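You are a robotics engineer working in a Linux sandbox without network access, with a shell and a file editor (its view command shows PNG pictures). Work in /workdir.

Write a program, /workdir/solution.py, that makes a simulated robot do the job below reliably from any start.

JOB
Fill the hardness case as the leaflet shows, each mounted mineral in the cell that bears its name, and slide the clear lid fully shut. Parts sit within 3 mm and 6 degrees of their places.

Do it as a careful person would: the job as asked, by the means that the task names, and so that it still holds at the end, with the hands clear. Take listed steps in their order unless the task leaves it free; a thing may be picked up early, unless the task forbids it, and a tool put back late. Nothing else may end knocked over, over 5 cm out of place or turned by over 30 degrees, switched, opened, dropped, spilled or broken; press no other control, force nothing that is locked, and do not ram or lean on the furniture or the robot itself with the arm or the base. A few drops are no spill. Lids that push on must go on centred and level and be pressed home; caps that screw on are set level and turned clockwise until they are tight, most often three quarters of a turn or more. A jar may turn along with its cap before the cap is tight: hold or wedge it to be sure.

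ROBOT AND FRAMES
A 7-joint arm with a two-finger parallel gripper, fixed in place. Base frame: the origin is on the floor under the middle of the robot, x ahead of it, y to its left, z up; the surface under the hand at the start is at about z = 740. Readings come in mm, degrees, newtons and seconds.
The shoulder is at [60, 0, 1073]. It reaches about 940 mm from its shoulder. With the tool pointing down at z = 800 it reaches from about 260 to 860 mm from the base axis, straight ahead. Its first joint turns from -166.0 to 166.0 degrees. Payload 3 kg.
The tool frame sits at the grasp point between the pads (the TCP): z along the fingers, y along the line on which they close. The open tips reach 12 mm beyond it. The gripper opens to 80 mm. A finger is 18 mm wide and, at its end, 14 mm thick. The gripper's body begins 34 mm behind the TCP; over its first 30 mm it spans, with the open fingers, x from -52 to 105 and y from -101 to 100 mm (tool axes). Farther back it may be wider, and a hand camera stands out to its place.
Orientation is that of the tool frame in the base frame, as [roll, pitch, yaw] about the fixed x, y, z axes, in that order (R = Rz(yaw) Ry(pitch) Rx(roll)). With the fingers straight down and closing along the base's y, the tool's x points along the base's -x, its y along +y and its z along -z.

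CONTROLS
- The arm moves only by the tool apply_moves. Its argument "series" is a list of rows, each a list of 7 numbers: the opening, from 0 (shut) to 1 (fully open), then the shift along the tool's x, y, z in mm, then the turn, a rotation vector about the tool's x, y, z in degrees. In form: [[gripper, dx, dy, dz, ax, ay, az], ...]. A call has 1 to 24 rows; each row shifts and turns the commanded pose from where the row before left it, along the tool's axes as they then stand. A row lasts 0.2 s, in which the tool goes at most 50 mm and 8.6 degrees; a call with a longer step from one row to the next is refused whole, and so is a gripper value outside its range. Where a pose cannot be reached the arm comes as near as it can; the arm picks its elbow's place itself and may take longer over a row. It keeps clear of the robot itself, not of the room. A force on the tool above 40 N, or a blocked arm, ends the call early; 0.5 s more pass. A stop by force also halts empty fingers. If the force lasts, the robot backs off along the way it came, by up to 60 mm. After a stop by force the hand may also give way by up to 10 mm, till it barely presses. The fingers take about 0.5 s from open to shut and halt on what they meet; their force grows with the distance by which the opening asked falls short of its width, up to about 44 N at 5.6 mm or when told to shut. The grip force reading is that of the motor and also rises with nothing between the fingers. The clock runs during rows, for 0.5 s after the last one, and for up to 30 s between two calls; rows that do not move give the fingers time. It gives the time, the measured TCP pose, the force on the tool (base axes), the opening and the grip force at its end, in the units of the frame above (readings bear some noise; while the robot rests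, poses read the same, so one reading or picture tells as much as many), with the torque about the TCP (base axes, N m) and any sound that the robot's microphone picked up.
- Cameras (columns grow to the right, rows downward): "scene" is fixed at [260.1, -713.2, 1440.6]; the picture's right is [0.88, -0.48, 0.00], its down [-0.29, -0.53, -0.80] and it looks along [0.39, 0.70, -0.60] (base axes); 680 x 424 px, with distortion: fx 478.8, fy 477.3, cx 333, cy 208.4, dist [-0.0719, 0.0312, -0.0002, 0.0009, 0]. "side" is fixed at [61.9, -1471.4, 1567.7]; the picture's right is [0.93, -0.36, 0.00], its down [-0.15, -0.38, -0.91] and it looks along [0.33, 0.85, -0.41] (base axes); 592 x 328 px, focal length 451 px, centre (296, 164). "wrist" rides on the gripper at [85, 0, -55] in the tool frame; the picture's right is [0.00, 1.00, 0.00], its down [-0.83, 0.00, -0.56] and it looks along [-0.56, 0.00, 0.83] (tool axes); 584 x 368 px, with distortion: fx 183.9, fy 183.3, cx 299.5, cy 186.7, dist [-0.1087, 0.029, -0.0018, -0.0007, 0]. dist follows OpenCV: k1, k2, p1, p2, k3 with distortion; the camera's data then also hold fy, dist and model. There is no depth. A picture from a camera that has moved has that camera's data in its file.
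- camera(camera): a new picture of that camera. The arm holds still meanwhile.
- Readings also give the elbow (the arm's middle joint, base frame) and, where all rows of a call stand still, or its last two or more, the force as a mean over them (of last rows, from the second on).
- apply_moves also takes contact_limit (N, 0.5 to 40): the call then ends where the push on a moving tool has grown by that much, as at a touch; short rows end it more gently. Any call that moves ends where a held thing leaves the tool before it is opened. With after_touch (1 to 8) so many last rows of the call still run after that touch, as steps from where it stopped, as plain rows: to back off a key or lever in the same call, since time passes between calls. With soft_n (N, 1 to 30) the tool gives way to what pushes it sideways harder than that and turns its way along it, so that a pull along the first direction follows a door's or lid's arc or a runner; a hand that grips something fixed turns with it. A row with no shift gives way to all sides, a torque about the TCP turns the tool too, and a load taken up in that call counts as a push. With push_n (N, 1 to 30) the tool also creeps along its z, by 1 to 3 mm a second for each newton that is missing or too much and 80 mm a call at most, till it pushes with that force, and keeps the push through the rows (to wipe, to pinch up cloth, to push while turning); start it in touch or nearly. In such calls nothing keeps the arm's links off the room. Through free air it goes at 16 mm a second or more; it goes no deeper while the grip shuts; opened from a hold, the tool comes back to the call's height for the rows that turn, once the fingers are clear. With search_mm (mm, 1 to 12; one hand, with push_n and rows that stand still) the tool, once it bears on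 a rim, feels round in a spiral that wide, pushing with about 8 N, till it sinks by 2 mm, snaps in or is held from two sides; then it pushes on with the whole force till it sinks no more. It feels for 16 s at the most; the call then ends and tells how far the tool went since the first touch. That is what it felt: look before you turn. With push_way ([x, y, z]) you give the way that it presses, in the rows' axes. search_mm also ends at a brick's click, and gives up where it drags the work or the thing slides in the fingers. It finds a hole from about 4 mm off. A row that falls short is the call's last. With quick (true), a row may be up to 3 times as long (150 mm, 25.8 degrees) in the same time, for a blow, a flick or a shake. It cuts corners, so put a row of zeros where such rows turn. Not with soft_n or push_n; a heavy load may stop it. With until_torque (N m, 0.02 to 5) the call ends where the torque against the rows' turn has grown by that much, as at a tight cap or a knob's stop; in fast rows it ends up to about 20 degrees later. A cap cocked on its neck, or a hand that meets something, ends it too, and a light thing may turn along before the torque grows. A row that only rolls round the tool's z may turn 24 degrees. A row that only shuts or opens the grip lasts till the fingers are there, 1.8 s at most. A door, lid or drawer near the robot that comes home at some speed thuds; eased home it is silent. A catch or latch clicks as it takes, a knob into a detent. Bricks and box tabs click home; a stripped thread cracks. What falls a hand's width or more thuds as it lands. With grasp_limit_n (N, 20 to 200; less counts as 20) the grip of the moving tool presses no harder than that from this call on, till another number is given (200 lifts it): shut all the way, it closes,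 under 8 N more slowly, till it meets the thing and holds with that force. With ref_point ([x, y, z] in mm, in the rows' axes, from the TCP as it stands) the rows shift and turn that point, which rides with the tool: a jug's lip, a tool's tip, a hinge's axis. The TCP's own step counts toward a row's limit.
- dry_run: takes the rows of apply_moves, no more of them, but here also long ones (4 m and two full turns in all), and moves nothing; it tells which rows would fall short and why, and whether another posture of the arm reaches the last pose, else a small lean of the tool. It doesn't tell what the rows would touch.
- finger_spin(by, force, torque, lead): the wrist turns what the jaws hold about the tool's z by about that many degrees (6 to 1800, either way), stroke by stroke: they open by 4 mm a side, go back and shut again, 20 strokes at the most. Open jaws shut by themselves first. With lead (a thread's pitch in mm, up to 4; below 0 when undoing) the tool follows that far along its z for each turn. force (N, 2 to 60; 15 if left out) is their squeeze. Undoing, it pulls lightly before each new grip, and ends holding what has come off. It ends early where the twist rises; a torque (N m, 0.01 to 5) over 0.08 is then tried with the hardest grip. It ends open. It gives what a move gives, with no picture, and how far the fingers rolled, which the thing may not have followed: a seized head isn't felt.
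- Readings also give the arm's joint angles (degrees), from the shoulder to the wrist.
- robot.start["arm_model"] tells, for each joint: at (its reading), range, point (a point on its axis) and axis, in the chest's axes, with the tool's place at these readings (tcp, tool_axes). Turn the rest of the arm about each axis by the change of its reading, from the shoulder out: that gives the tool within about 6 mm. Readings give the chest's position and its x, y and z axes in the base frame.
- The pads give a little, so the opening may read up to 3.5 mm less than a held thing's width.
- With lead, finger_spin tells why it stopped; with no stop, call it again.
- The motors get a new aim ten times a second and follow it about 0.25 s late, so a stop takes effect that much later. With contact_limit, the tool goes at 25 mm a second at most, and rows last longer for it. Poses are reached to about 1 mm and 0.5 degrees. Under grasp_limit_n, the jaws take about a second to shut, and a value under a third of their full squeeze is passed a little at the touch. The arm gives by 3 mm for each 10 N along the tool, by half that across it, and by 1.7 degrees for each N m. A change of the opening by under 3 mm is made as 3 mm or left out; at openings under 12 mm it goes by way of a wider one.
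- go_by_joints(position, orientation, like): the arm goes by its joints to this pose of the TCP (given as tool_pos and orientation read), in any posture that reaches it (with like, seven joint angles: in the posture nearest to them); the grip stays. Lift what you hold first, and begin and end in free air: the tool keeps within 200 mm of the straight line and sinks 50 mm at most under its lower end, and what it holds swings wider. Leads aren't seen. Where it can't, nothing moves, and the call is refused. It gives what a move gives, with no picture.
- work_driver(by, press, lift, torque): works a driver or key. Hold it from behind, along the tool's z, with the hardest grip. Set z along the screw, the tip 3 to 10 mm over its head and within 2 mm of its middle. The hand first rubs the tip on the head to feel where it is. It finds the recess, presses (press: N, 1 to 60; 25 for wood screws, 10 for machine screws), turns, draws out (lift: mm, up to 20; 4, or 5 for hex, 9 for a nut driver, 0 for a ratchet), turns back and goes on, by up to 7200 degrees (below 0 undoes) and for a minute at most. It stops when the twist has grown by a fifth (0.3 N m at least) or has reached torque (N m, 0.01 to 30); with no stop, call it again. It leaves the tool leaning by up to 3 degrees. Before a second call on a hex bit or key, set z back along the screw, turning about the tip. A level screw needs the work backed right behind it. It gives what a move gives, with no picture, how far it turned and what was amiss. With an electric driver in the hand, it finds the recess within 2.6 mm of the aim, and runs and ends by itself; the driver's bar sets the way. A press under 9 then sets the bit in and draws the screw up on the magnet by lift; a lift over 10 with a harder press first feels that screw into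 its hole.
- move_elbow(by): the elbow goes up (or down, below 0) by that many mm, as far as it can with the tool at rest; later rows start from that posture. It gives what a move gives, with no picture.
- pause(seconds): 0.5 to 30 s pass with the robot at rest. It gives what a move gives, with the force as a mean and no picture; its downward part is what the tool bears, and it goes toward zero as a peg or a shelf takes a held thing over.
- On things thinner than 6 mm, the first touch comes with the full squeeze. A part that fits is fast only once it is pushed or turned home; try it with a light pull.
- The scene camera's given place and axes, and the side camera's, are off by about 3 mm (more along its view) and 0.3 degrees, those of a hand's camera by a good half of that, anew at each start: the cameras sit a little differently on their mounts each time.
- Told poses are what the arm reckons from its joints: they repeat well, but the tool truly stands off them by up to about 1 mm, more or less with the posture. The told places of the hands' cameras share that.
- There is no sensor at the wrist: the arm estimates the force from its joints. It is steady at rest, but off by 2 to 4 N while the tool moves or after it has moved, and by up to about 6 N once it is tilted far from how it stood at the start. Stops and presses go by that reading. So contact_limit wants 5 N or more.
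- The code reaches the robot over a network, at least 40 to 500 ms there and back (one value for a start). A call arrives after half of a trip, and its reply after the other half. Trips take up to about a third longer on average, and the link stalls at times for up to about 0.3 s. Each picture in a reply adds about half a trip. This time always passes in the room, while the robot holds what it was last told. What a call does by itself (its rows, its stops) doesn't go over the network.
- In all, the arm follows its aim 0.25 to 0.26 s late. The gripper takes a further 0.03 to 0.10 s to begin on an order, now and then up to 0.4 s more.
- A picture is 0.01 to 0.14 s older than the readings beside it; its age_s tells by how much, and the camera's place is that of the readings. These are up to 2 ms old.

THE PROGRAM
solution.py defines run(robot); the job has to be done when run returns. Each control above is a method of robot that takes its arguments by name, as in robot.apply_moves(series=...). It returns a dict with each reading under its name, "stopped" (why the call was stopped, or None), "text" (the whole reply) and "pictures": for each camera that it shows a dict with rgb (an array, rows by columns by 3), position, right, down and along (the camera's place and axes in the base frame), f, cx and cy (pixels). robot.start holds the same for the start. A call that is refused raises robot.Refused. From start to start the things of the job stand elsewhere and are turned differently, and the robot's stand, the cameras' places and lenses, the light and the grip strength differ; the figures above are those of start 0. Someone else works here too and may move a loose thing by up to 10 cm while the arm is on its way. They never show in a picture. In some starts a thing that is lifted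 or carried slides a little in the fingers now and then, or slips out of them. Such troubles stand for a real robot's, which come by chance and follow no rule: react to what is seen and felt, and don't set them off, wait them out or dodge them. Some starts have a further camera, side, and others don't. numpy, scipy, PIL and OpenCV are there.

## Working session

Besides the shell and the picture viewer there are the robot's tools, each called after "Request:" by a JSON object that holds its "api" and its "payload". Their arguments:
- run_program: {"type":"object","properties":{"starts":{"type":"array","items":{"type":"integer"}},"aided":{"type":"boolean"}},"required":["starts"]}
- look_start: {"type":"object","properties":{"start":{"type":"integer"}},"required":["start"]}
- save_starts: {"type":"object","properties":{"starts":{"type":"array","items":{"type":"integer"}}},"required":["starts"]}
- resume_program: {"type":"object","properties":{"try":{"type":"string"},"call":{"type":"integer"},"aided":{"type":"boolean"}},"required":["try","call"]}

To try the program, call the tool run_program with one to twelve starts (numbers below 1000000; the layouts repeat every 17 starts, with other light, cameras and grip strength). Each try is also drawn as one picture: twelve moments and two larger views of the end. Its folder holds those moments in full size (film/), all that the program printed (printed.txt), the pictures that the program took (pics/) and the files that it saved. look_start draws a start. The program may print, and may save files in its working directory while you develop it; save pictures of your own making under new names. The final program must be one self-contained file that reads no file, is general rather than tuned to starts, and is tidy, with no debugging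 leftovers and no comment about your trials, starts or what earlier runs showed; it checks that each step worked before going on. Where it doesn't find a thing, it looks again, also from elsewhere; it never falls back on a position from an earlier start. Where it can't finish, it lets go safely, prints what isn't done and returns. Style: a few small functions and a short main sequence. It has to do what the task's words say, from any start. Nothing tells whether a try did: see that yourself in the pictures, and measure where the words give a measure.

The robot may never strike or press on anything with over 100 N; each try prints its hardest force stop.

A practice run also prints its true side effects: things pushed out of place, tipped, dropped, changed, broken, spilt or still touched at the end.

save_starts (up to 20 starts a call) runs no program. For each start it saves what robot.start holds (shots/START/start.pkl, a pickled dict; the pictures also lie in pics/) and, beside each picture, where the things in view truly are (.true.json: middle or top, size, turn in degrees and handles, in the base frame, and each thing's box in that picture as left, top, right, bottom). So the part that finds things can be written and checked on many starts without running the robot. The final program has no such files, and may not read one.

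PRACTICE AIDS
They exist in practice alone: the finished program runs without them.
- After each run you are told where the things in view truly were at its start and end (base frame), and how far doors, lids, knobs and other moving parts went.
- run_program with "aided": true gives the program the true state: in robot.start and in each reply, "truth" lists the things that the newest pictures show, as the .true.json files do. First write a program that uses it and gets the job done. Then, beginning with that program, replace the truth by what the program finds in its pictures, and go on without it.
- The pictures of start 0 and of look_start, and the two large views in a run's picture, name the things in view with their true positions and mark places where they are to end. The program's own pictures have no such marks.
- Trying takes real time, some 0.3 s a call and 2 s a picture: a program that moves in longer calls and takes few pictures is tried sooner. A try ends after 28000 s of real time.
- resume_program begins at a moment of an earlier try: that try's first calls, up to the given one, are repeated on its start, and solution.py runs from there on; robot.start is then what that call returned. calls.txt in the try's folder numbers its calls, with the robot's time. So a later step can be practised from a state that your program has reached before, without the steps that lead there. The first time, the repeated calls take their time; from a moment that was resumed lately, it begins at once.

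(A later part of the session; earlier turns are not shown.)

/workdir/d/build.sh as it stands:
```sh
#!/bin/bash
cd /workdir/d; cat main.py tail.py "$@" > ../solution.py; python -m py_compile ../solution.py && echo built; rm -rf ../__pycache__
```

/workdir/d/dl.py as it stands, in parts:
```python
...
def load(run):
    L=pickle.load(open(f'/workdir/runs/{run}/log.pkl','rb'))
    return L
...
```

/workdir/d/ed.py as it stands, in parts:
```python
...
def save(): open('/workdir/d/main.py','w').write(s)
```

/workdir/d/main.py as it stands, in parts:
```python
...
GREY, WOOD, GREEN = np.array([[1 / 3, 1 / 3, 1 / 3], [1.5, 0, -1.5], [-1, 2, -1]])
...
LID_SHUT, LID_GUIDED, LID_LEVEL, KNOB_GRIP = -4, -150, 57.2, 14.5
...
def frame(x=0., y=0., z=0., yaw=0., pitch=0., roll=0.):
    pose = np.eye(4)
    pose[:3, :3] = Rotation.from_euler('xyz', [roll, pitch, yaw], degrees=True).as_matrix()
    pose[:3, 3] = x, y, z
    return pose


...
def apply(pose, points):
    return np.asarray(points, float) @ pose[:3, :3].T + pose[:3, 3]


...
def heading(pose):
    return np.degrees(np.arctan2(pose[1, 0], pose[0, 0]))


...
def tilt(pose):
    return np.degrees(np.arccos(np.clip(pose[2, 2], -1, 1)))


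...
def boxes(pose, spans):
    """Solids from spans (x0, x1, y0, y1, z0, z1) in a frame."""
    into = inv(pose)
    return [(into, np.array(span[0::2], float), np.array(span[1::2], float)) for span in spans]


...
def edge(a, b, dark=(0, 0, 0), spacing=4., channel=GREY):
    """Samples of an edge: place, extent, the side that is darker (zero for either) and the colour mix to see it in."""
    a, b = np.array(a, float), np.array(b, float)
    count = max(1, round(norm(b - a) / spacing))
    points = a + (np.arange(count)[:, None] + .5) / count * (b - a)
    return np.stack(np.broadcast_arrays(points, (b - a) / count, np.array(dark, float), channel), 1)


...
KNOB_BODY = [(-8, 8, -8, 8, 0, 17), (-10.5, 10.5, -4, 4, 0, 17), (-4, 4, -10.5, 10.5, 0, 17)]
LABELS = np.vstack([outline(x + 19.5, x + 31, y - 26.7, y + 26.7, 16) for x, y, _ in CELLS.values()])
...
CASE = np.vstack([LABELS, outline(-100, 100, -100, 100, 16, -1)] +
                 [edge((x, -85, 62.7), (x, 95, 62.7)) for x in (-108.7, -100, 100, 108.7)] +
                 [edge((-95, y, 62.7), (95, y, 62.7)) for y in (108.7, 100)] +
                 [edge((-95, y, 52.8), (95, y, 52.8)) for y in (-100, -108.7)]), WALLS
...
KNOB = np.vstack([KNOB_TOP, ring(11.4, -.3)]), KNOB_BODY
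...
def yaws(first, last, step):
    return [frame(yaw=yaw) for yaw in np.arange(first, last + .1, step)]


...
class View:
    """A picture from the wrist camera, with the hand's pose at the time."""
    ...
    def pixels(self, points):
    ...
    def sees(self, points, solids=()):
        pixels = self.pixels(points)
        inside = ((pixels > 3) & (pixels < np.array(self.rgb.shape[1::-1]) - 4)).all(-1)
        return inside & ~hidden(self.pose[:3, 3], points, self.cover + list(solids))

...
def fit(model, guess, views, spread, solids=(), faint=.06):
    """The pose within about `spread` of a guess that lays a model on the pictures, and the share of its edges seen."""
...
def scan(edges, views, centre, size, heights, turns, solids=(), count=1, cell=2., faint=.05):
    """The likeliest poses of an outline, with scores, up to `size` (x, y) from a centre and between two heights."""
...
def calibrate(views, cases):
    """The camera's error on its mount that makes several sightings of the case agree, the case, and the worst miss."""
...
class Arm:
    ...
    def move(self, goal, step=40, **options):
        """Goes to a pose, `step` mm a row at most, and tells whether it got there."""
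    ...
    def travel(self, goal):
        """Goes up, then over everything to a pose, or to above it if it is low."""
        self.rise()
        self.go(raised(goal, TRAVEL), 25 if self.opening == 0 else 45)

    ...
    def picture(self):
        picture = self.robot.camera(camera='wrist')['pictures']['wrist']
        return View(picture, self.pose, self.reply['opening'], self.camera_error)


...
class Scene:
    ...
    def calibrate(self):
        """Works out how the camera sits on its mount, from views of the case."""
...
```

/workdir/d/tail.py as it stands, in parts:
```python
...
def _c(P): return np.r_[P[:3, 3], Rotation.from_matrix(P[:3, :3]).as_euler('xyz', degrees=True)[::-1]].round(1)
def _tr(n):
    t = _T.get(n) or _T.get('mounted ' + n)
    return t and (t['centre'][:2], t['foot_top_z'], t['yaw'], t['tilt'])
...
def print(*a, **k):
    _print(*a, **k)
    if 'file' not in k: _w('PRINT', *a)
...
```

View /workdir/d/mouth.png

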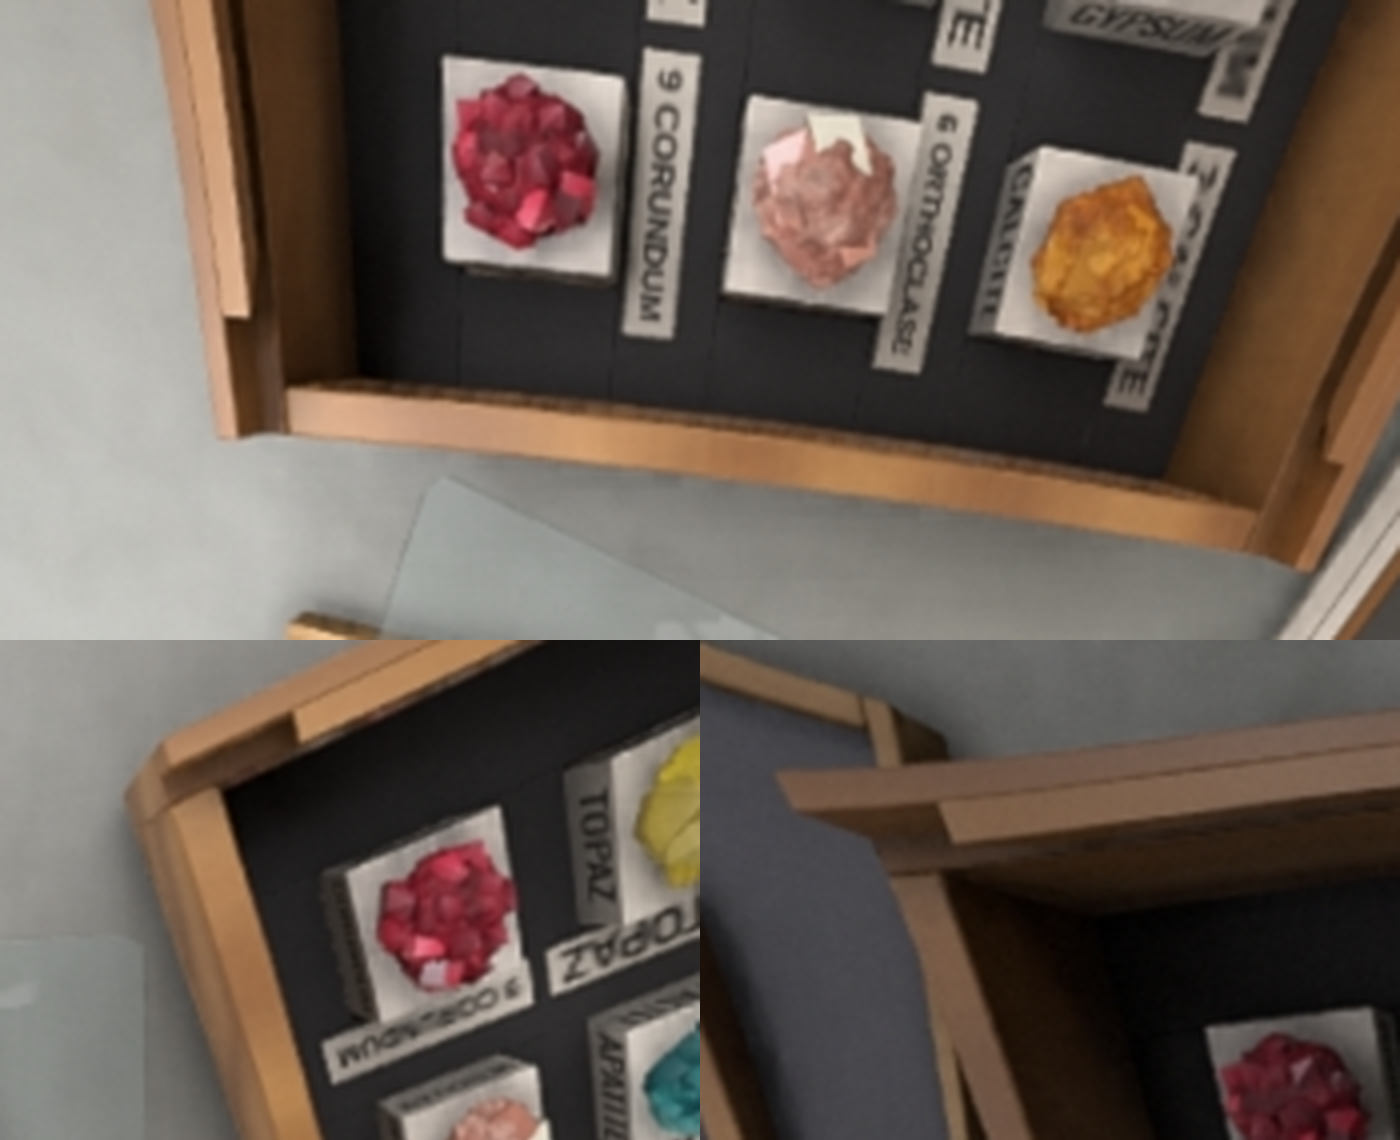

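```bash
cd /workdir && cat > d/mkreplay.py <<'EOF'
import sys, json, glob, numpy as np
sys.path.insert(0,'/workdir/d')
import main as M
from scipy.spatial.transform import Rotation
run=sys.argv[1]; ids=sys.argv[2].split(',')
def cam(j):
    c=M.frame(*j['position']); c[:3,:3]=Rotation.from_matrix(np.c_[j['right'],j['down'],j['along']]).as_matrix(); return c
cams=[cam(json.load(open(f'runs/{run}/pics/{i}_wrist.json'))).tolist() for i in ids]
open('d/replay.py','w').write('''
CAMS=%r
def _run(robot):
    arm=Arm(robot); arm.opening=0
    def say(tag):
        v=arm.picture()
        print(tag,_c(arm.pose),arm.reply['contact_force'],arm.reply['ft_torque'],arm.reply['opening'])
        for n in ('sliding lid','hardness case'): print('     ',n,_tr(n),_T[n]['size'])
        return v
    v=say('start')
    rel=inv(v.told)@v.hand
    for k,c in enumerate(CAMS):
        goal=np.array(c)@rel
        if k==0: arm.travel(goal)
        else: arm.move(goal,5,contact_limit=7)
        say(k)
'''%cams)
EOF
python3 d/mkreplay.py 029_start123456 470,472,474,476,478 && d/build.sh replay.py
```

```text
built
```

Request:
{"api": "resume_program", "payload": {"try": "029_start123456", "call": 414, "aided": true}}

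```text
start 123456: the program ran to its end; ended at 719 s after 12 calls; force stops 0; side effects: hard lid is still touched; picture: runs/030_start123456/film.png
truly, at the start (base frame, mm): hardness case middle [751.0, -28.0, 771.0], turned -88.0 degrees; mounted talc middle [730.0, 154.0, 768.0], turned -86.0 degrees; mounted gypsum middle [825.0, 304.0, 766.0], turned -97.0 degrees; mounted calcite middle [652.0, 230.0, 765.0], turned -88.0 degrees; mounted fluorite middle [726.0, 284.0, 766.0], turned -63.0 degrees; mounted apatite middle [828.0, 380.0, 758.0], turned -122.0 degrees; mounted orthoclase middle [652.0, 154.0, 766.0], turned -84.0 degrees; mounted quartz middle [808.0, 184.0, 766.0], turned -108.0 degrees; mounted topaz middle [710.0, 226.0, 768.0], turned 6.0 degrees; mounted corundum middle [675.0, 385.0, 757.0], turned 93.0 degrees; sliding lid middle [713.0, -408.0, 767.0], turned 10.0 degrees
truly, at the end (base frame, mm): hardness case middle [751.0, -28.0, 771.0], turned -88.0 degrees; mounted talc middle [808.0, 31.0, 769.0], turned -178.0 degrees; mounted gypsum middle [809.0, -27.0, 767.0], turned -88.0 degrees; mounted calcite middle [810.0, -84.0, 766.0], turned -89.0 degrees; mounted fluorite middle [750.0, 29.0, 767.0], turned -88.0 degrees; mounted apatite middle [751.0, -28.0, 768.0], turned 92.0 degrees; mounted orthoclase middle [753.0, -85.0, 767.0], turned -178.0 degrees; mounted quartz middle [691.0, 27.0, 767.0], turned 2.0 degrees; mounted topaz middle [694.0, -30.0, 769.0], turned -88.0 degrees; mounted corundum middle [695.0, -87.0, 768.0], turned 2.0 degrees; sliding lid middle [756.0, -201.0, 803.0], turned 92.0 degrees; lid board middle [717.0, -312.0, 748.0], turned -103.0 degrees; hardness case leaflet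 middle [1031.0, -44.0, 873.0], turned -89.0 degrees; mineral board middle [730.0, 230.0, 746.0], turned -90.0 degrees
start [ 713.  -409.1  774.2   10.2   -2.4    5.4] [-1.3, 1.1, 0.3] [-0.21, -0.4, -0.1] 23.6
      sliding lid ([713.0, -408.0], [742.0, 792.0], 10.0, 6) [208.0, 207.0, 24.0]
      hardness case ([751.0, -28.0], [740.0, 803.0], -88.0, 0) [218.0, 218.0, 63.0]
0 [ 758.8 -271.1  842.4   90.9   -0.1    0.1] [-0.8, 1.1, -2.0] [-0.05, -0.24, -0.09] 23.6
      sliding lid ([759.0, -271.0], [823.0, 848.0], 91.0, 0) [208.0, 207.0, 24.0]
      hardness case ([751.0, -28.0], [740.0, 803.0], -88.0, 0) [218.0, 218.0, 63.0]
1 [ 757.3 -248.6  815.2   91.4   -0.1    0.1] [0.0, 0.3, -1.1] [-0.03, -0.11, -0.13] 23.6
      sliding lid ([757.0, -249.0], [796.0, 820.0], 91.0, 0) [208.0, 207.0, 24.0]
      hardness case ([751.0, -28.0], [740.0, 803.0], -88.0, 0) [218.0, 218.0, 63.0]
2 [ 756.9 -226.8  815.4   91.8   -0.1    0.1] [1.1, 0.5, -1.5] [-0.01, 0.04, -0.16] 23.6
      sliding lid ([757.0, -227.0], [796.0, 820.0], 92.0, 0) [208.0, 207.0, 24.0]
      hardness case ([751.0, -28.0], [740.0, 803.0], -88.0, 0) [218.0, 218.0, 63.0]
3 [ 756.6 -212.8  813.2   91.9   -0.1    0.1] [2.6, 0.0, -1.9] [0.02, 0.11, -0.32] 23.6
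      sliding lid ([757.0, -212.0], [794.0, 818.0], 92.0, 0) [208.0, 207.0, 24.0]
      hardness case ([751.0, -28.0], [740.0, 803.0], -88.0, 0) [218.0, 218.0, 63.0]
4 [ 756.1 -194.8  815.1   91.3    0.3   -0.6] [1.7, -0.5, 1.8] [0.08, 0.14, -0.16] 23.6
      sliding lid ([756.0, -201.0], [788.0, 818.0], 92.0, 2) [208.0, 207.0, 24.0]
      hardness case ([751.0, -28.0], [740.0, 803.0], -88.0, 0) [218.0, 218.0, 63.0]
```

```bash
cd /workdir && python3 d/mkreplay.py 029_start123456 470,472,474,476,478,480,483 && python3 - <<'EOF'
s=open('/workdir/d/replay.py').read()
s=s.replace("""        else: arm.move(goal,5,contact_limit=7)
""","""        elif k<6: arm.move(goal,5,contact_limit=7)
        else:
            a=arm.aim
            for t in (.25,.5,.75,1):
                g=goal.copy(); g[:3,3]=a[:3,3]*(1-t)+goal[:3,3]*t
                arm.move(g,5,contact_limit=14); say(t)
""")
open('/workdir/d/replay.py','w').write(s)
EOF
d/build.sh replay.py
```

```text
built
```

Request:
{"api": "resume_program", "payload": {"try": "029_start123456", "call": 414, "aided": true}}

```text
start 123456: the program ran to its end; ended at 729 s after 23 calls; force stops 0; side effects: hard lid is still touched; picture: runs/031_start123456/film.png
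truly, at the start (base frame, mm): hardness case middle [751.0, -28.0, 771.0], turned -88.0 degrees; mounted talc middle [730.0, 154.0, 768.0], turned -86.0 degrees; mounted gypsum middle [825.0, 304.0, 766.0], turned -97.0 degrees; mounted calcite middle [652.0, 230.0, 765.0], turned -88.0 degrees; mounted fluorite middle [726.0, 284.0, 766.0], turned -63.0 degrees; mounted apatite middle [828.0, 380.0, 758.0], turned -122.0 degrees; mounted orthoclase middle [652.0, 154.0, 766.0], turned -84.0 degrees; mounted quartz middle [808.0, 184.0, 766.0], turned -108.0 degrees; mounted topaz middle [710.0, 226.0, 768.0], turned 6.0 degrees; mounted corundum middle [675.0, 385.0, 757.0], turned 93.0 degrees; sliding lid middle [713.0, -408.0, 767.0], turned 10.0 degrees
truly, at the end (base frame, mm): hardness case middle [748.0, 43.0, 772.0], turned -88.0 degrees; mounted talc middle [805.0, 102.0, 769.0], turned -178.0 degrees; mounted gypsum middle [807.0, 44.0, 767.0], turned -88.0 degrees; mounted calcite middle [808.0, -13.0, 767.0], turned -89.0 degrees; mounted fluorite middle [747.0, 101.0, 768.0], turned -88.0 degrees; mounted apatite middle [748.0, 44.0, 768.0], turned 92.0 degrees; mounted orthoclase middle [751.0, -14.0, 767.0], turned -178.0 degrees; mounted quartz middle [688.0, 99.0, 767.0], turned 2.0 degrees; mounted topaz middle [691.0, 41.0, 769.0], turned -88.0 degrees; mounted corundum middle [692.0, -16.0, 768.0], turned 2.0 degrees; sliding lid middle [754.0, -119.0, 813.0], turned 92.0 degrees; lid board middle [717.0, -312.0, 748.0], turned -103.0 degrees; hardness case leaflet middle [1031.0, -44.0, 873.0], turned -89.0 degrees; mineral board middle [726.0, 276.0, 746.0], turned -88.0 degrees
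0.7] [-0.03, -0.09, -0.1] 23.6
      sliding lid ([757.0, -249.0], [795.0, 820.0], 91.0, 0) [208.0, 207.0, 24.0]
      hardness case ([751.0, -28.0], [740.0, 803.0], -88.0, 0) [218.0, 218.0, 63.0]
2 [ 756.9 -226.8  815.3   91.7   -0.2    0. ] [1.0, 0.4, -1.8] [-0.11, -0.08, -0.32] 23.6
      sliding lid ([757.0, -227.0], [796.0, 821.0], 92.0, 0) [208.0, 207.0, 24.0]
      hardness case ([751.0, -28.0], [740.0, 803.0], -88.0, 0) [218.0, 218.0, 63.0]
3 [ 757.  -213.4  812.5   91.7   -0.3    0. ] [2.0, 0.1, -2.3] [-0.17, 0.16, -0.15] 23.6
      sliding lid ([757.0, -213.0], [793.0, 818.0], 92.0, 0) [208.0, 207.0, 24.0]
      hardness case ([751.0, -28.0], [740.0, 803.0], -88.0, 0) [218.0, 218.0, 63.0]
4 [ 756.6 -194.   813.2   91.8    0.2   -0.3] [0.8, 1.1, -0.6] [0.08, -0.04, -0.11] 23.6
      sliding lid ([757.0, -194.0], [793.0, 819.0], 92.0, 0) [208.0, 207.0, 24.0]
      hardness case ([751.0, -28.0], [740.0, 803.0], -88.0, 0) [218.0, 218.0, 63.0]
5 [ 756.2 -191.   818.9   91.8    0.4   -0.1] [-1.3, 1.2, -4.9] [-0.38, 0.1, -0.2] 23.6
      sliding lid ([756.0, -191.0], [793.0, 831.0], 92.0, 4) [208.0, 207.0, 24.0]
      hardness case ([751.0, -28.0], [740.0, 803.0], -88.0, 0) [218.0, 218.0, 63.0]
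0.25 [ 755.4 -173.6  820.    91.9   -0.6   -0.1] [0.5, -2.7, -4.8] [-0.08, -0.32, -0.31] 23.6
      sliding lid ([756.0, -174.0], [794.0, 832.0], 92.0, 4) [208.0, 207.0, 24.0]
      hardness case ([750.0, -11.0], [740.0, 804.0], -88.0, 0) [218.0, 218.0, 63.0]
0.5 [ 755.8 -156.5  820.9   91.8   -0.6   -0.1] [0.5, -4.8, -4.9] [-0.1, -0.21, -0.3] 23.6
      sliding lid ([756.0, -157.0], [794.0, 833.0], 92.0, 4) [208.0, 207.0, 24.0]
      hardness case ([751.0, 6.0], [740.0, 804.0], -88.0, 0) [218.0, 218.0, 63.0]
0.75 [ 754.9 -138.2  820.    91.8   -0.7   -0.2] [2.2, -6.3, -2.0] [-0.05, 0.52, -0.08] 23.6
      sliding lid ([755.0, -138.0], [793.0, 832.0], 92.0, 4) [208.0, 207.0, 24.0]
      hardness case ([749.0, 24.0], [740.0, 804.0], -88.0, 0) [218.0, 218.0, 63.0]
1 [ 753.9 -119.1  820.7   91.8   -0.6   -0.2] [1.7, -5.9, -4.6] [0.02, -0.27, -0.12] 23.6
      sliding lid ([754.0, -119.0], [794.0, 832.0], 92.0, 4) [208.0, 207.0, 24.0]
      hardness case ([748.0, 43.0], [740.0, 804.0], -88.0, 0) [218.0, 218.0, 63.0]
6 [ 753.9 -119.1  820.7   91.8   -0.6   -0.2] [1.7, -5.9, -4.6] [0.02, -0.27, -0.12] 23.6
      sliding lid ([754.0, -119.0], [794.0, 832.0], 92.0, 4) [208.0, 207.0, 24.0]
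      hardness case ([748.0, 43.0], [740.0, 804.0], -88.0, 0) [218.0, 218.0, 63.0]
```

```bash
cd /workdir && python3 d/mkreplay.py 029_start112 517,519,521,523,525 && d/build.sh replay.py
```

```text
built
```

Request:
{"api": "resume_program", "payload": {"try": "029_start112", "call": 465, "aided": true}}

```text
start 112: the program ran to its end; ended at 808 s after 12 calls; force stops 0; side effects: hard lid is still touched; picture: runs/032_start112/film.png
truly, at the start (base frame, mm): hardness case middle [673.0, -87.0, 771.0], turned -88.0 degrees; mounted talc middle [778.0, 202.0, 768.0], turned 116.0 degrees; mounted gypsum middle [744.0, 339.0, 757.0], turned -97.0 degrees; mounted calcite middle [575.0, 167.0, 765.0], turned -90.0 degrees; mounted fluorite middle [778.0, 96.0, 766.0], turned 11.0 degrees; mounted apatite middle [714.0, 270.0, 767.0], turned 71.0 degrees; mounted orthoclase middle [600.0, 102.0, 766.0], turned -85.0 degrees; mounted quartz middle [542.0, 338.0, 757.0], turned -73.0 degrees; mounted topaz middle [646.0, 259.0, 768.0], turned -108.0 degrees; mounted corundum middle [658.0, 173.0, 766.0], turned -21.0 degrees; sliding lid middle [670.0, -428.0, 769.0], turned 28.0 degrees
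truly, at the end (base frame, mm): hardness case middle [676.0, -80.0, 771.0], turned -84.0 degrees; mounted talc middle [728.0, -17.0, 769.0], turned 96.0 degrees; mounted gypsum middle [734.0, -75.0, 767.0], turned -174.0 degrees; mounted calcite middle [740.0, -131.0, 766.0], turned -174.0 degrees; mounted fluorite middle [671.0, -23.0, 767.0], turned 6.0 degrees; mounted apatite middle [677.0, -81.0, 768.0], turned 6.0 degrees; mounted orthoclase middle [682.0, -137.0, 767.0], turned 96.0 degrees; mounted quartz middle [613.0, -29.0, 767.0], turned -174.0 degrees; mounted topaz middle [619.0, -86.0, 769.0], turned -174.0 degrees; mounted corundum middle [624.0, -143.0, 768.0], turned -84.0 degrees; sliding lid middle [679.0, -256.0, 805.0], turned 75.0 degrees; lid board middle [690.0, -390.0, 748.0], turned -93.0 degrees; hardness case leaflet middle [960.0, -86.0, 873.0], turned -95.0 degrees; mineral board middle [679.0, 177.0, 746.0], turned -91.0 degrees
start [ 670.5 -428.2  776.1   28.2    0.    -0.1] [0.8, 3.3, -0.5] [-0.36, -0.05, 0.2] 23.5
      sliding lid ([670.0, -428.0], [757.0, 781.0], 28.0, 0) [208.0, 207.0, 24.0]
      hardness case ([673.0, -87.0], [740.0, 803.0], -88.0, 0) [218.0, 218.0, 63.0]
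0 [ 683.5 -331.5  843.6   91.9   -0.3   -0.4] [1.6, 1.7, -2.9] [-0.17, 0.11, 0.06] 23.1
      sliding lid ([683.0, -332.0], [813.0, 840.0], 88.0, 1) [208.0, 207.0, 24.0]
      hardness case ([673.0, -87.0], [740.0, 803.0], -88.0, 0) [218.0, 218.0, 63.0]
1 [ 682.4 -309.2  824.4   92.5   -0.3   -0.3] [0.9, 1.4, -1.7] [-0.15, 0.07, -0.04] 23.1
      sliding lid ([683.0, -309.0], [795.0, 822.0], 88.0, 1) [208.0, 207.0, 24.0]
      hardness case ([673.0, -87.0], [740.0, 803.0], -88.0, 0) [218.0, 218.0, 63.0]
2 [ 680.8 -288.2  825.    91.7   -0.3   -0. ] [1.5, -1.3, -2.4] [-0.31, 0.06, -0.24] 23.1
      sliding lid ([681.0, -289.0], [796.0, 821.0], 86.0, 0) [208.0, 207.0, 24.0]
      hardness case ([673.0, -87.0], [740.0, 803.0], -88.0, 0) [218.0, 218.0, 63.0]
3 [ 680.  -275.5  824.5   91.4   -0.3   -0.1] [-1.6, -3.0, -1.6] [-0.15, -0.21, -0.33] 23.1
      sliding lid ([680.0, -277.0], [793.0, 823.0], 81.0, 1) [208.0, 207.0, 24.0]
      hardness case ([674.0, -85.0], [740.0, 803.0], -87.0, 0) [218.0, 218.0, 63.0]
4 [ 678.7 -253.3  822.1   91.6   -0.1   -0.2] [0.2, -2.1, -0.6] [-0.29, 0.06, -0.13] 22.9
      sliding lid ([679.0, -256.0], [793.0, 818.0], 75.0, 0) [208.0, 207.0, 24.0]
      hardness case ([676.0, -80.0], [740.0, 803.0], -84.0, 0) [218.0, 218.0, 63.0]
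```

```bash
cd /workdir && cp d/main.py solution.py && export OMP_NUM_THREADS=1 && cat > d/stagedata.py <<'EOF'
import sys, glob, json, pickle, numpy as np, cv2
sys.path.insert(0,'/workdir/d')
from main import *
from PIL import Image
np.set_printoptions(suppress=True,linewidth=200,precision=1)
def cam(j):
    c=frame(*j['position']); c[:3,:3]=Rotation.from_matrix(np.c_[j['right'],j['down'],j['along']]).as_matrix(); return c
L=pickle.load(open('/workdir/runs/031_start123456/log.pkl','rb'))
REL=inv(cam(L[0]['pic']))@L[0]['hand']
def view(f,opening=23.5):
    j=json.load(open(f[:-4]+'.json')); j['rgb']=np.array(Image.open(f).convert('RGB'))
    return View(j,cam(j)@REL,opening,np.eye(4))
out={}
for d in sorted(glob.glob('/workdir/runs/028_*')+glob.glob('/workdir/runs/029_*')):
    fs=sorted(glob.glob(d+'/pics/*_wrist.png'))[-34:]
    vs=[view(f) for f in fs]
    k=next(i for i,v in enumerate(vs) if v.hand[2,3]<790 and v.hand[1,3]<-250)
    # the case, from the review views before the lid search
    cases=[]
    for v in vs[:k]:
        if v.hand[2,3]<870 and v.hand[1,3]>-170:
            g,_=scan(LABELS,[v],v.hand,(60,60),(0,0),yaws(-12,12,2))[0]
            p,s=fit(CASE,g,[v],(5,5,3,1,1,3))
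            if s>.55: cases.append((v,p))
    case,_=fit(CASE,cases[-1][1],[v for v,_ in cases[-3:]],(3,3,3,.3,.3,2))
    case=frame(*case[:3,3],heading(case))
    n=k+1
    while n<len(vs) and vs[n].hand[2,3]<848 and abs(heading(vs[n].hand)-heading(case)-90)<3 and tilt(vs[n].hand)<2.5: n+=1
    out[d.split('/')[-1]]=case,vs[k:n]
    g=frame(z=-KNOB_GRIP); seen,s0=fit(KNOB,vs[k].hand@g,[vs[k]],(.5,.5,10,.1,.1,.1),faint=.15); seen=inv(vs[k].hand)@seen
    row=[]
    for v in vs[k+1:n]:
        p,s=fit(KNOB,v.hand@seen,[v],(.5,.5,10,.1,.1,.1),faint=.15)
        row.append('%d:%.1f(%.2f)'%((inv(case)@v.hand)[1,3],(inv(v.hand)@p-seen)[2,3],s))
    print(d.split('/')[-1],'%.1f(%.2f)'%(seen[2,3],s0),*row,flush=True)
pickle.dump(out,open('/workdir/d/stages.pkl','wb'))
EOF
python3 d/stagedata.py
```

```text
028_start100 -14.7(0.68) -244:-0.3(0.56) -221:-0.1(0.60) -199:0.1(0.64) -185:0.1(0.64) -164:-0.1(0.62) -89:0.2(0.66)
028_start101 -14.9(0.67)
028_start102 -14.4(0.16) -247:-3.7(0.16) -224:-4.0(0.15) -201:-3.8(0.18) -188:-3.9(0.16) -167:-3.8(0.16) -92:-4.1(0.19)
028_start103 -13.4(0.53)
028_start104 -16.0(0.58) -244:-0.2(0.59) -221:-0.1(0.61) -198:0.0(0.60) -186:-0.2(0.59) -164:-0.3(0.59) -89:0.1(0.64)
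028_start105 -14.0(0.60) -242:-0.3(0.59) -220:-0.2(0.64) -196:0.0(0.63) -184:-0.1(0.64) -163:-0.3(0.66) -88:-0.0(0.68)
028_start106 -13.9(0.54) -245:0.1(0.53) -222:0.1(0.56) -198:0.1(0.54) -186:0.3(0.54) -165:-0.0(0.55) -89:0.0(0.56)
028_start107 -16.1(0.64) -245:-0.5(0.59) -222:-0.6(0.56) -199:-0.4(0.59) -186:-0.3(0.60) -165:-0.4(0.62) -90:-0.0(0.65)
028_start108 -23.1(0.15) -244:-6.8(0.23) -222:-2.0(0.29) -198:-5.2(0.22) -186:-5.4(0.24) -165:-4.9(0.24) -90:-7.2(0.20)
028_start109 -14.4(0.23) -246:-12.4(0.22) -223:-0.3(0.21) -200:-0.3(0.21) -187:-0.1(0.19) -166:-0.2(0.22) -91:-0.1(0.21)
028_start110 -15.4(0.54) -245:-0.5(0.53) -222:-0.4(0.55) -199:-0.3(0.55) -186:-0.4(0.54) -165:-0.4(0.55) -90:-0.4(0.55)
028_start111 -14.4(0.53) -243:-0.1(0.52) -220:0.1(0.53) -197:-0.1(0.53) -184:0.0(0.52) -163:-0.1(0.54) -88:0.1(0.55)
029_start112 -12.8(0.65) -245:-9.3(0.62) -222:-9.2(0.65) -200:-9.7(0.62) -188:-10.4(0.59) -166:-11.8(0.53)
029_start113 -15.0(0.70) -243:-0.0(0.68) -220:-0.0(0.68) -197:-0.0(0.68) -184:-0.1(0.67) -163:-0.1(0.68) -88:0.0(0.69)
029_start114 -13.3(0.63) -248:-0.1(0.65) -225:-0.2(0.66) -202:-0.2(0.65) -188:-0.2(0.67) -168:-0.2(0.66) -92:-0.1(0.66)
029_start115 -12.2(0.69) -244:-0.2(0.62) -221:-0.2(0.65) -199:-0.1(0.65) -185:-0.0(0.64) -164:-0.2(0.65) -89:0.1(0.70)
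029_start116 -13.5(0.67)
029_start123456 -14.0(0.64) -243:-0.3(0.60) -220:-0.1(0.62) -198:-0.0(0.63) -184:-0.0(0.62) -165:-9.8(0.34) -162:-10.2(0.34) -90:-7.5(0.33)
029_start20417 -13.2(0.57) -244:-0.5(0.53) -221:-0.3(0.57) -199:-0.4(0.53) -185:-0.3(0.56) -163:-0.3(0.57) -89:-0.2(0.57)
029_start400009 -11.4(0.31) -248:-2.5(0.32) -224:-2.6(0.34) -201:-2.5(0.33) -188:-2.7(0.32) -167:-2.7(0.32) -92:-2.7(0.35)
029_start5001 -13.8(0.49) -243:-0.2(0.55) -219:-0.1(0.53) -197:-0.1(0.52) -184:-0.3(0.54) -163:-0.1(0.53) -87:0.1(0.52)
029_start654321 -12.8(0.57) -245:-3.9(0.53) -222:-4.1(0.56) -199:-3.7(0.57) -186:-3.7(0.56) -165:-3.9(0.56) -90:-3.7(0.60)
029_start77310 -14.7(0.54) -243:-0.2(0.56) -220:-0.1(0.55) -197:-0.1(0.53) -184:-0.3(0.55) -163:-0.1(0.54) -88:-0.1(0.54)
029_start999983 -13.3(0.53) -246:-0.4(0.50) -222:-0.2(0.55) -199:-0.3(0.52) -187:-0.4(0.54) -166:-0.3(0.58) -91:-0.1(0.58)
```

```bash
cd /workdir && export OMP_NUM_THREADS=1 && python3 - <<'EOF'
s=open('d/stagedata.py').read()
head=s[:s.index('out={}')].replace("def view(f,opening=23.5):","def view(f,err=np.eye(4),opening=23.5):").replace("opening,np.eye(4))","opening,err)")
body='''
out={}
for d in sorted(glob.glob('/workdir/runs/028_*')+glob.glob('/workdir/runs/029_*')):
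    allf=[f for f in sorted(glob.glob(d+'/pics/*_wrist.png')) if not f.endswith('000_wrist.png')]
    cv=[view(f,opening=80) for f in allf[2:6]]
    g,_=scan(LABELS,[cv[1]],cv[1].hand,(90,90),(0,0),yaws(-12,12,2))[0]
    cases,sup=zip(*(fit(CASE,g,[v],(6,6,4,1,1,3)) for v in cv))
    err,_,miss=calibrate(cv,cases)
    vs=[view(f,err) for f in allf[-48:]]
    for k in [i for i,v in enumerate(vs) if v.hand[2,3]<790 and v.hand[1,3]<-250]:
        cases=[]
        for v in vs[max(0,k-14):k]:
            if v.hand[2,3]<870 and v.hand[1,3]>-170:
                g,_=scan(LABELS,[v],v.hand,(60,60),(0,0),yaws(-12,12,2))[0]
                p,s=fit(CASE,g,[v],(5,5,3,1,1,3))
                if s>.55: cases.append((v,p))
        case,_=fit(CASE,cases[-1][1],[v for v,_ in cases[-3:]],(3,3,3,.3,.3,2))
        case=frame(*case[:3,3],heading(case))
        n=k+1
        while n<len(vs) and vs[n].hand[2,3]<848 and abs(heading(vs[n].hand)-heading(case)-90)<3 and tilt(vs[n].hand)<2.5: n+=1
        out[d.split('/')[-1],k]=case,vs[k:n]
        g=frame(z=-KNOB_GRIP); seen,s0=fit(KNOB,vs[k].hand@g,[vs[k]],(.5,.5,10,.1,.1,.1),faint=.15); seen=inv(vs[k].hand)@seen
        row=[]
        for v in vs[k+1:n]:
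            p,s=fit(KNOB,v.hand@seen,[v],(.5,.5,10,.1,.1,.1),faint=.15)
            row.append('%d:%.1f(%.2f)'%((inv(case)@v.hand)[1,3],(inv(v.hand)@p-seen)[2,3],s))
        print(d.split('/')[-1],'miss %.1f'%miss,'%.1f(%.2f)'%(seen[2,3],s0),*row,flush=True)
pickle.dump(out,open('/workdir/d/stages.pkl','wb'))
'''
open('d/stagedata.py','w').write(head+body)
EOF
python3 d/stagedata.py
cat > d/wall.py <<'EOF'
import sys,pickle,numpy as np
sys.path.insert(0,'/workdir/d')
from main import *
S=pickle.load(open('/workdir/d/stages.pkl','rb'))
WALL=np.vstack([edge((-105,-108.7,.5),(105,-108.7,.5),(0,-1,0),3,WOOD)]),[]
def row(case,vs):
    r=[]
    for v in vs:
        p,s=fit(WALL,case,[v],(.1,20,.1,.1,.1,2),boxes(v.hand@frame(z=-KNOB_GRIP),KNOB_BODY))
        r.append('%d:%5.1f(%.2f)'%((inv(case)@v.hand)[1,3],(inv(case)@p)[1,3],s))
    return r
for k,(case,vs) in S.items(): print('%-16s'%k[0],*row(case,vs[1:]))
L=pickle.load(open('/workdir/runs/031_start123456/log.pkl','rb'))
vs=[View({**e['pic'],'rgb':cv2.imdecode(e['pic']['rgb'],1)},e['hand'],e['opening'],e['err']) for e in L]
print(*row(frame(751,-28,740,2),vs[1:]))
EOF
python3 d/wall.py
```

```text
028_start100 miss 1.1 -13.6(0.70) -245:-0.1(0.59) -222:-0.0(0.63) -199:0.1(0.66) -186:0.1(0.66) -164:-0.1(0.63) -90:0.2(0.68)
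028_start101 miss 0.3 -13.8(0.68)
028_start101 miss 0.3 -14.1(0.69) -245:-0.0(0.63) -222:0.0(0.64) -198:0.1(0.66) -185:0.0(0.65) -164:-0.1(0.64) -89:0.2(0.68)
028_start102 miss 0.4 -14.1(0.66) -244:-3.9(0.63) -221:-3.9(0.64) -198:-4.0(0.64) -186:-4.0(0.66) -164:-4.1(0.64) -89:-3.9(0.65)
028_start103 miss 0.3 -15.1(0.63)
028_start103 miss 0.3 -13.2(0.65) -245:-3.9(0.59) -222:-3.9(0.64) -199:-3.8(0.63) -186:-3.9(0.62) -165:-3.9(0.64) -90:-3.8(0.66)
028_start104 miss 0.5 -15.1(0.60) -244:-0.1(0.60) -221:-0.0(0.63) -198:0.1(0.63) -186:-0.0(0.62) -164:-0.2(0.62) -89:0.2(0.66)
028_start105 miss 0.3 -15.8(0.57) -243:-0.2(0.59) -220:-0.1(0.59) -197:-0.0(0.57) -185:-0.1(0.57) -164:-0.0(0.60) -88:0.3(0.62)
028_start106 miss 0.7 -13.8(0.65) -244:0.1(0.63) -221:-0.1(0.64) -198:-0.1(0.63) -185:0.1(0.66) -164:-0.1(0.63) -88:0.0(0.67)
028_start107 miss 0.6 -13.1(0.67) -244:-0.4(0.61) -221:-0.6(0.58) -198:-0.4(0.60) -185:-0.2(0.63) -164:-0.2(0.64) -89:-0.1(0.66)
028_start108 miss 0.4 -15.0(0.56) -244:-0.2(0.57) -221:-0.2(0.59) -198:-0.2(0.59) -186:-0.1(0.59) -164:-0.2(0.59) -89:0.2(0.63)
028_start109 miss 0.4 -15.8(0.64) -244:-0.0(0.60) -221:0.1(0.61) -198:0.3(0.63) -185:0.1(0.61) -164:0.1(0.61) -89:0.4(0.65)
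028_start110 miss 0.3 -12.8(0.68) -244:-0.3(0.59) -221:-0.2(0.63) -198:-0.1(0.63) -184:-0.1(0.63) -164:-0.2(0.64) -88:0.0(0.67)
028_start111 miss 0.3 -12.9(0.65) -245:0.0(0.66) -222:0.1(0.66) -199:0.0(0.68) -186:0.0(0.67) -165:-0.2(0.65) -90:0.0(0.67)
029_start112 miss 0.3 -15.0(0.64) -244:-9.4(0.61) -222:-9.2(0.64) -200:-9.8(0.62) -187:-10.4(0.60) -166:-11.9(0.54)
029_start112 miss 0.3 -13.6(0.72) -245:-0.1(0.62) -222:-0.0(0.66) -200:-0.0(0.66) -186:-0.1(0.66) -165:-0.2(0.63) -90:0.0(0.70)
029_start113 miss 0.2 -13.5(0.69) -245:-0.1(0.64) -221:0.1(0.66) -198:-0.0(0.65) -185:-0.2(0.64) -164:-0.1(0.66) -89:0.1(0.68)
029_start114 miss 0.3 -14.8(0.61) -243:-0.4(0.59) -221:-0.2(0.62) -197:-0.2(0.61) -184:-0.2(0.62) -164:-0.0(0.62) -88:0.2(0.66)
029_start115 miss 0.4 -12.7(0.69) -244:-0.2(0.63) -221:-0.2(0.65) -199:-0.1(0.65) -185:-0.0(0.65) -164:-0.1(0.66) -89:0.1(0.70)
029_start116 miss 0.3 -14.4(0.67)
029_start116 miss 0.3 -12.2(0.68) -245:0.1(0.61) -222:-0.1(0.63) -200:0.0(0.64) -187:-0.1(0.67) -166:-0.2(0.62) -90:-0.0(0.68)
029_start123456 miss 0.3 -15.0(0.65) -244:-0.3(0.59) -220:-0.1(0.62) -198:-0.0(0.63) -184:-0.0(0.62) -166:-9.7(0.36) -162:-10.1(0.35) -90:-7.5(0.32)
029_start20417 miss 0.4 -12.9(0.69) -244:-0.4(0.58) -221:-0.2(0.62) -199:-0.2(0.59) -185:-0.3(0.62) -163:-0.2(0.62) -89:0.0(0.66)
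029_start400009 miss 0.2 -13.5(0.60) -245:-2.7(0.61) -221:-2.5(0.62) -198:-2.7(0.62) -185:-2.7(0.63) -165:-2.6(0.63) -89:-2.5(0.66)
029_start5001 miss 0.3 -13.8(0.55) -244:-0.4(0.56) -220:-0.2(0.57) -198:-0.1(0.55) -185:-0.4(0.56) -164:-0.1(0.58) -88:0.3(0.60)
029_start654321 miss 0.4 -14.5(0.65) -244:-4.1(0.56) -221:-3.9(0.59) -198:-3.6(0.59) -185:-3.7(0.57) -164:-3.7(0.58) -90:-3.6(0.63)
029_start77310 miss 0.4 -14.1(0.60) -243:-0.4(0.58) -220:-0.2(0.58) -197:-0.2(0.58) -184:-0.4(0.58) -163:-0.2(0.60) -88:0.0(0.63)
029_start999983 miss 0.2 -13.1(0.67) -245:-0.4(0.57) -221:-0.1(0.61) -198:-0.3(0.58) -185:-0.3(0.59) -165:-0.1(0.63) -90:0.0(0.67)
028_start100     -245: -0.0(0.00) -222: -0.0(0.00) -199:  1.7(0.52) -186:  2.6(0.45) -164:  1.8(0.72) -90:  0.9(0.86)
028_start101    
028_start101     -245: -0.0(0.00) -222: -0.0(0.00) -198:  2.0(0.68) -185:  1.5(0.68) -164:  2.0(0.69) -89:  0.7(0.81)
028_start102     -244:  0.0(0.00) -221:  2.4(0.71) -198:  2.4(0.72) -186:  1.7(0.62) -164:  1.5(0.62) -89:  0.5(0.76)
028_start103    
028_start103     -245: -0.0(0.00) -222:  4.4(0.76) -199:  4.1(0.66) -186:  4.0(0.66) -165:  2.8(0.58) -90:  1.2(0.81)
028_start104     -244:  0.0(0.00) -221:  0.0(0.00) -198:  2.4(0.71) -186:  3.4(0.62) -164:  1.9(0.60) -89:  0.8(0.85)
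028_start105     -243:  0.0(0.00) -220:  3.2(0.74) -197:  2.9(0.64) -185:  2.7(0.63) -164:  2.0(0.63) -88:  1.1(0.78)
028_start106     -244:  0.0(0.00) -221:  0.0(0.00) -198:  3.5(0.63) -185:  3.0(0.72) -164:  2.3(0.75) -88:  1.3(0.84)
028_start107     -244: -0.0(0.00) -221: -0.0(0.00) -198:  2.2(0.71) -185:  1.4(0.61) -164:  2.0(0.68) -89:  1.1(0.86)
028_start108     -244:  0.0(0.00) -221:  3.4(0.82) -198:  2.4(0.76) -186:  2.8(0.76) -164:  2.0(0.78) -89:  0.9(0.83)
028_start109     -244: -0.0(0.00) -221: -0.0(0.00) -198:  2.7(0.55) -185:  2.1(0.54) -164:  2.0(0.54) -89:  0.7(0.87)
028_start110     -244:  0.0(0.00) -221:  0.0(0.00) -198:  1.8(0.83) -184:  2.3(0.80) -164:  2.0(0.73) -88:  0.9(0.87)
028_start111     -245:  0.0(0.00) -222:  0.0(0.00) -199:  2.3(0.55) -186:  2.5(0.56) -165:  2.3(0.66) -90:  1.0(0.82)
029_start112     -244:  0.0(0.00) -222:  2.7(0.77) -200:  2.8(0.77) -187:  4.4(0.68) -166:  7.8(0.67)
029_start112     -245:  0.0(0.00) -222:  3.1(0.71) -200:  2.5(0.69) -186:  2.2(0.69) -165:  1.9(0.77) -90:  0.7(0.84)
029_start113     -245:  0.0(0.00) -221:  0.0(0.00) -198:  3.2(0.74) -185:  3.4(0.75) -164:  2.5(0.71) -89:  0.9(0.85)
029_start114     -243: -0.0(0.00) -221: -0.0(0.00) -197:  3.9(0.82) -184:  3.0(0.77) -164:  2.3(0.75) -88:  1.2(0.83)
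029_start115     -244:  0.0(0.00) -221:  0.0(0.00) -199:  2.9(0.50) -185:  1.9(0.46) -164:  2.1(0.51) -89:  1.5(0.87)
029_start116    
029_start116     -245:  0.0(0.00) -222:  0.0(0.00) -200:  2.4(0.63) -187:  2.2(0.58) -166:  1.6(0.69) -90:  0.6(0.79)
029_start123456  -244:  0.0(0.00) -220:  2.3(0.75) -198:  2.1(0.66) -184:  2.6(0.60) -166:  1.6(0.64) -162:  2.0(0.61) -90: 13.8(0.03)
029_start20417   -244:  0.0(0.00) -221:  0.0(0.00) -199:  2.8(0.70) -185:  2.5(0.72) -163:  1.6(0.70) -89:  0.5(0.86)
029_start400009  -245: -0.0(0.00) -221:  2.5(0.75) -198:  3.2(0.71) -185:  2.9(0.75) -165:  1.8(0.70) -89:  0.6(0.82)
029_start5001    -244: -0.0(0.00) -220: -0.0(0.00) -198:  3.1(0.72) -185:  2.2(0.71) -164:  2.1(0.73) -88:  0.8(0.86)
029_start654321  -244:  0.0(0.00) -221:  2.7(0.85) -198:  2.3(0.77) -185:  2.5(0.75) -164:  2.3(0.72) -90:  0.8(0.83)
029_start77310   -243:  0.0(0.00) -220:  0.0(0.00) -197:  1.8(0.62) -184:  1.8(0.53) -163:  2.4(0.64) -88:  0.6(0.77)
029_start999983  -245: -0.0(0.00) -221: -0.0(0.00) -198:  2.7(0.50) -185:  1.4(0.43) -165:  1.5(0.63) -90:  1.0(0.85)
-243:  0.0(0.00) -220:  0.0(0.00) -198:  3.7(0.69) -185:  4.3(0.64) -166:  2.8(0.65) -163:  3.0(0.75) -145: 20.7(0.73) -128: -0.3(0.08) -110: 17.2(0.09) -91: -2.1(0.02) -91: -6.4(0.02)
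```

```bash
cd /workdir && export OMP_NUM_THREADS=1 && cat > d/wallview.py <<'EOF'
import sys,pickle,numpy as np
sys.path.insert(0,'/workdir/d')
from main import *
from PIL import Image
S=pickle.load(open('/workdir/d/stages.pkl','rb'))
E=np.vstack([edge((-105,-108.7,0),(105,-108.7,0))]+[edge((x,-108.7,0),(x,-108.7,62.7)) for x in (-108.7,108.7)]+[edge((x,-108.7,62.7),(x,60,62.7)) for x in (-108.7,108.7)]+[edge((-100,y,52.8),(100,y,52.8)) for y in (-108.7,-100)])
rows=[]
for name in ('028_start111','028_start102','029_start115'):
    case,vs=[v for k,v in S.items() if k[0]==name][-1]
    t=[]
    for v in (vs[3],vs[5],vs[6]):
        im=cv2.resize(v.picture['rgb'],None,fx=2,fy=2,interpolation=cv2.INTER_CUBIC)
        P=apply(case,E[:,0]); ok=v.sees(P,boxes(v.hand@frame(z=-KNOB_GRIP),KNOB_BODY))
        for u,w in ((v.pixels(P)+.5)*2-.5)[ok]: cv2.circle(im,(int(u*16),int(w*16)),16,(0,255,0),-1,cv2.LINE_AA,4)
        t.append(im[360:700,270:930])
    rows.append(np.hstack(t))
Image.fromarray(np.vstack(rows)).save('/workdir/d/wallview.png')
EOF
python3 d/wallview.py
```

```text
(no output)
```

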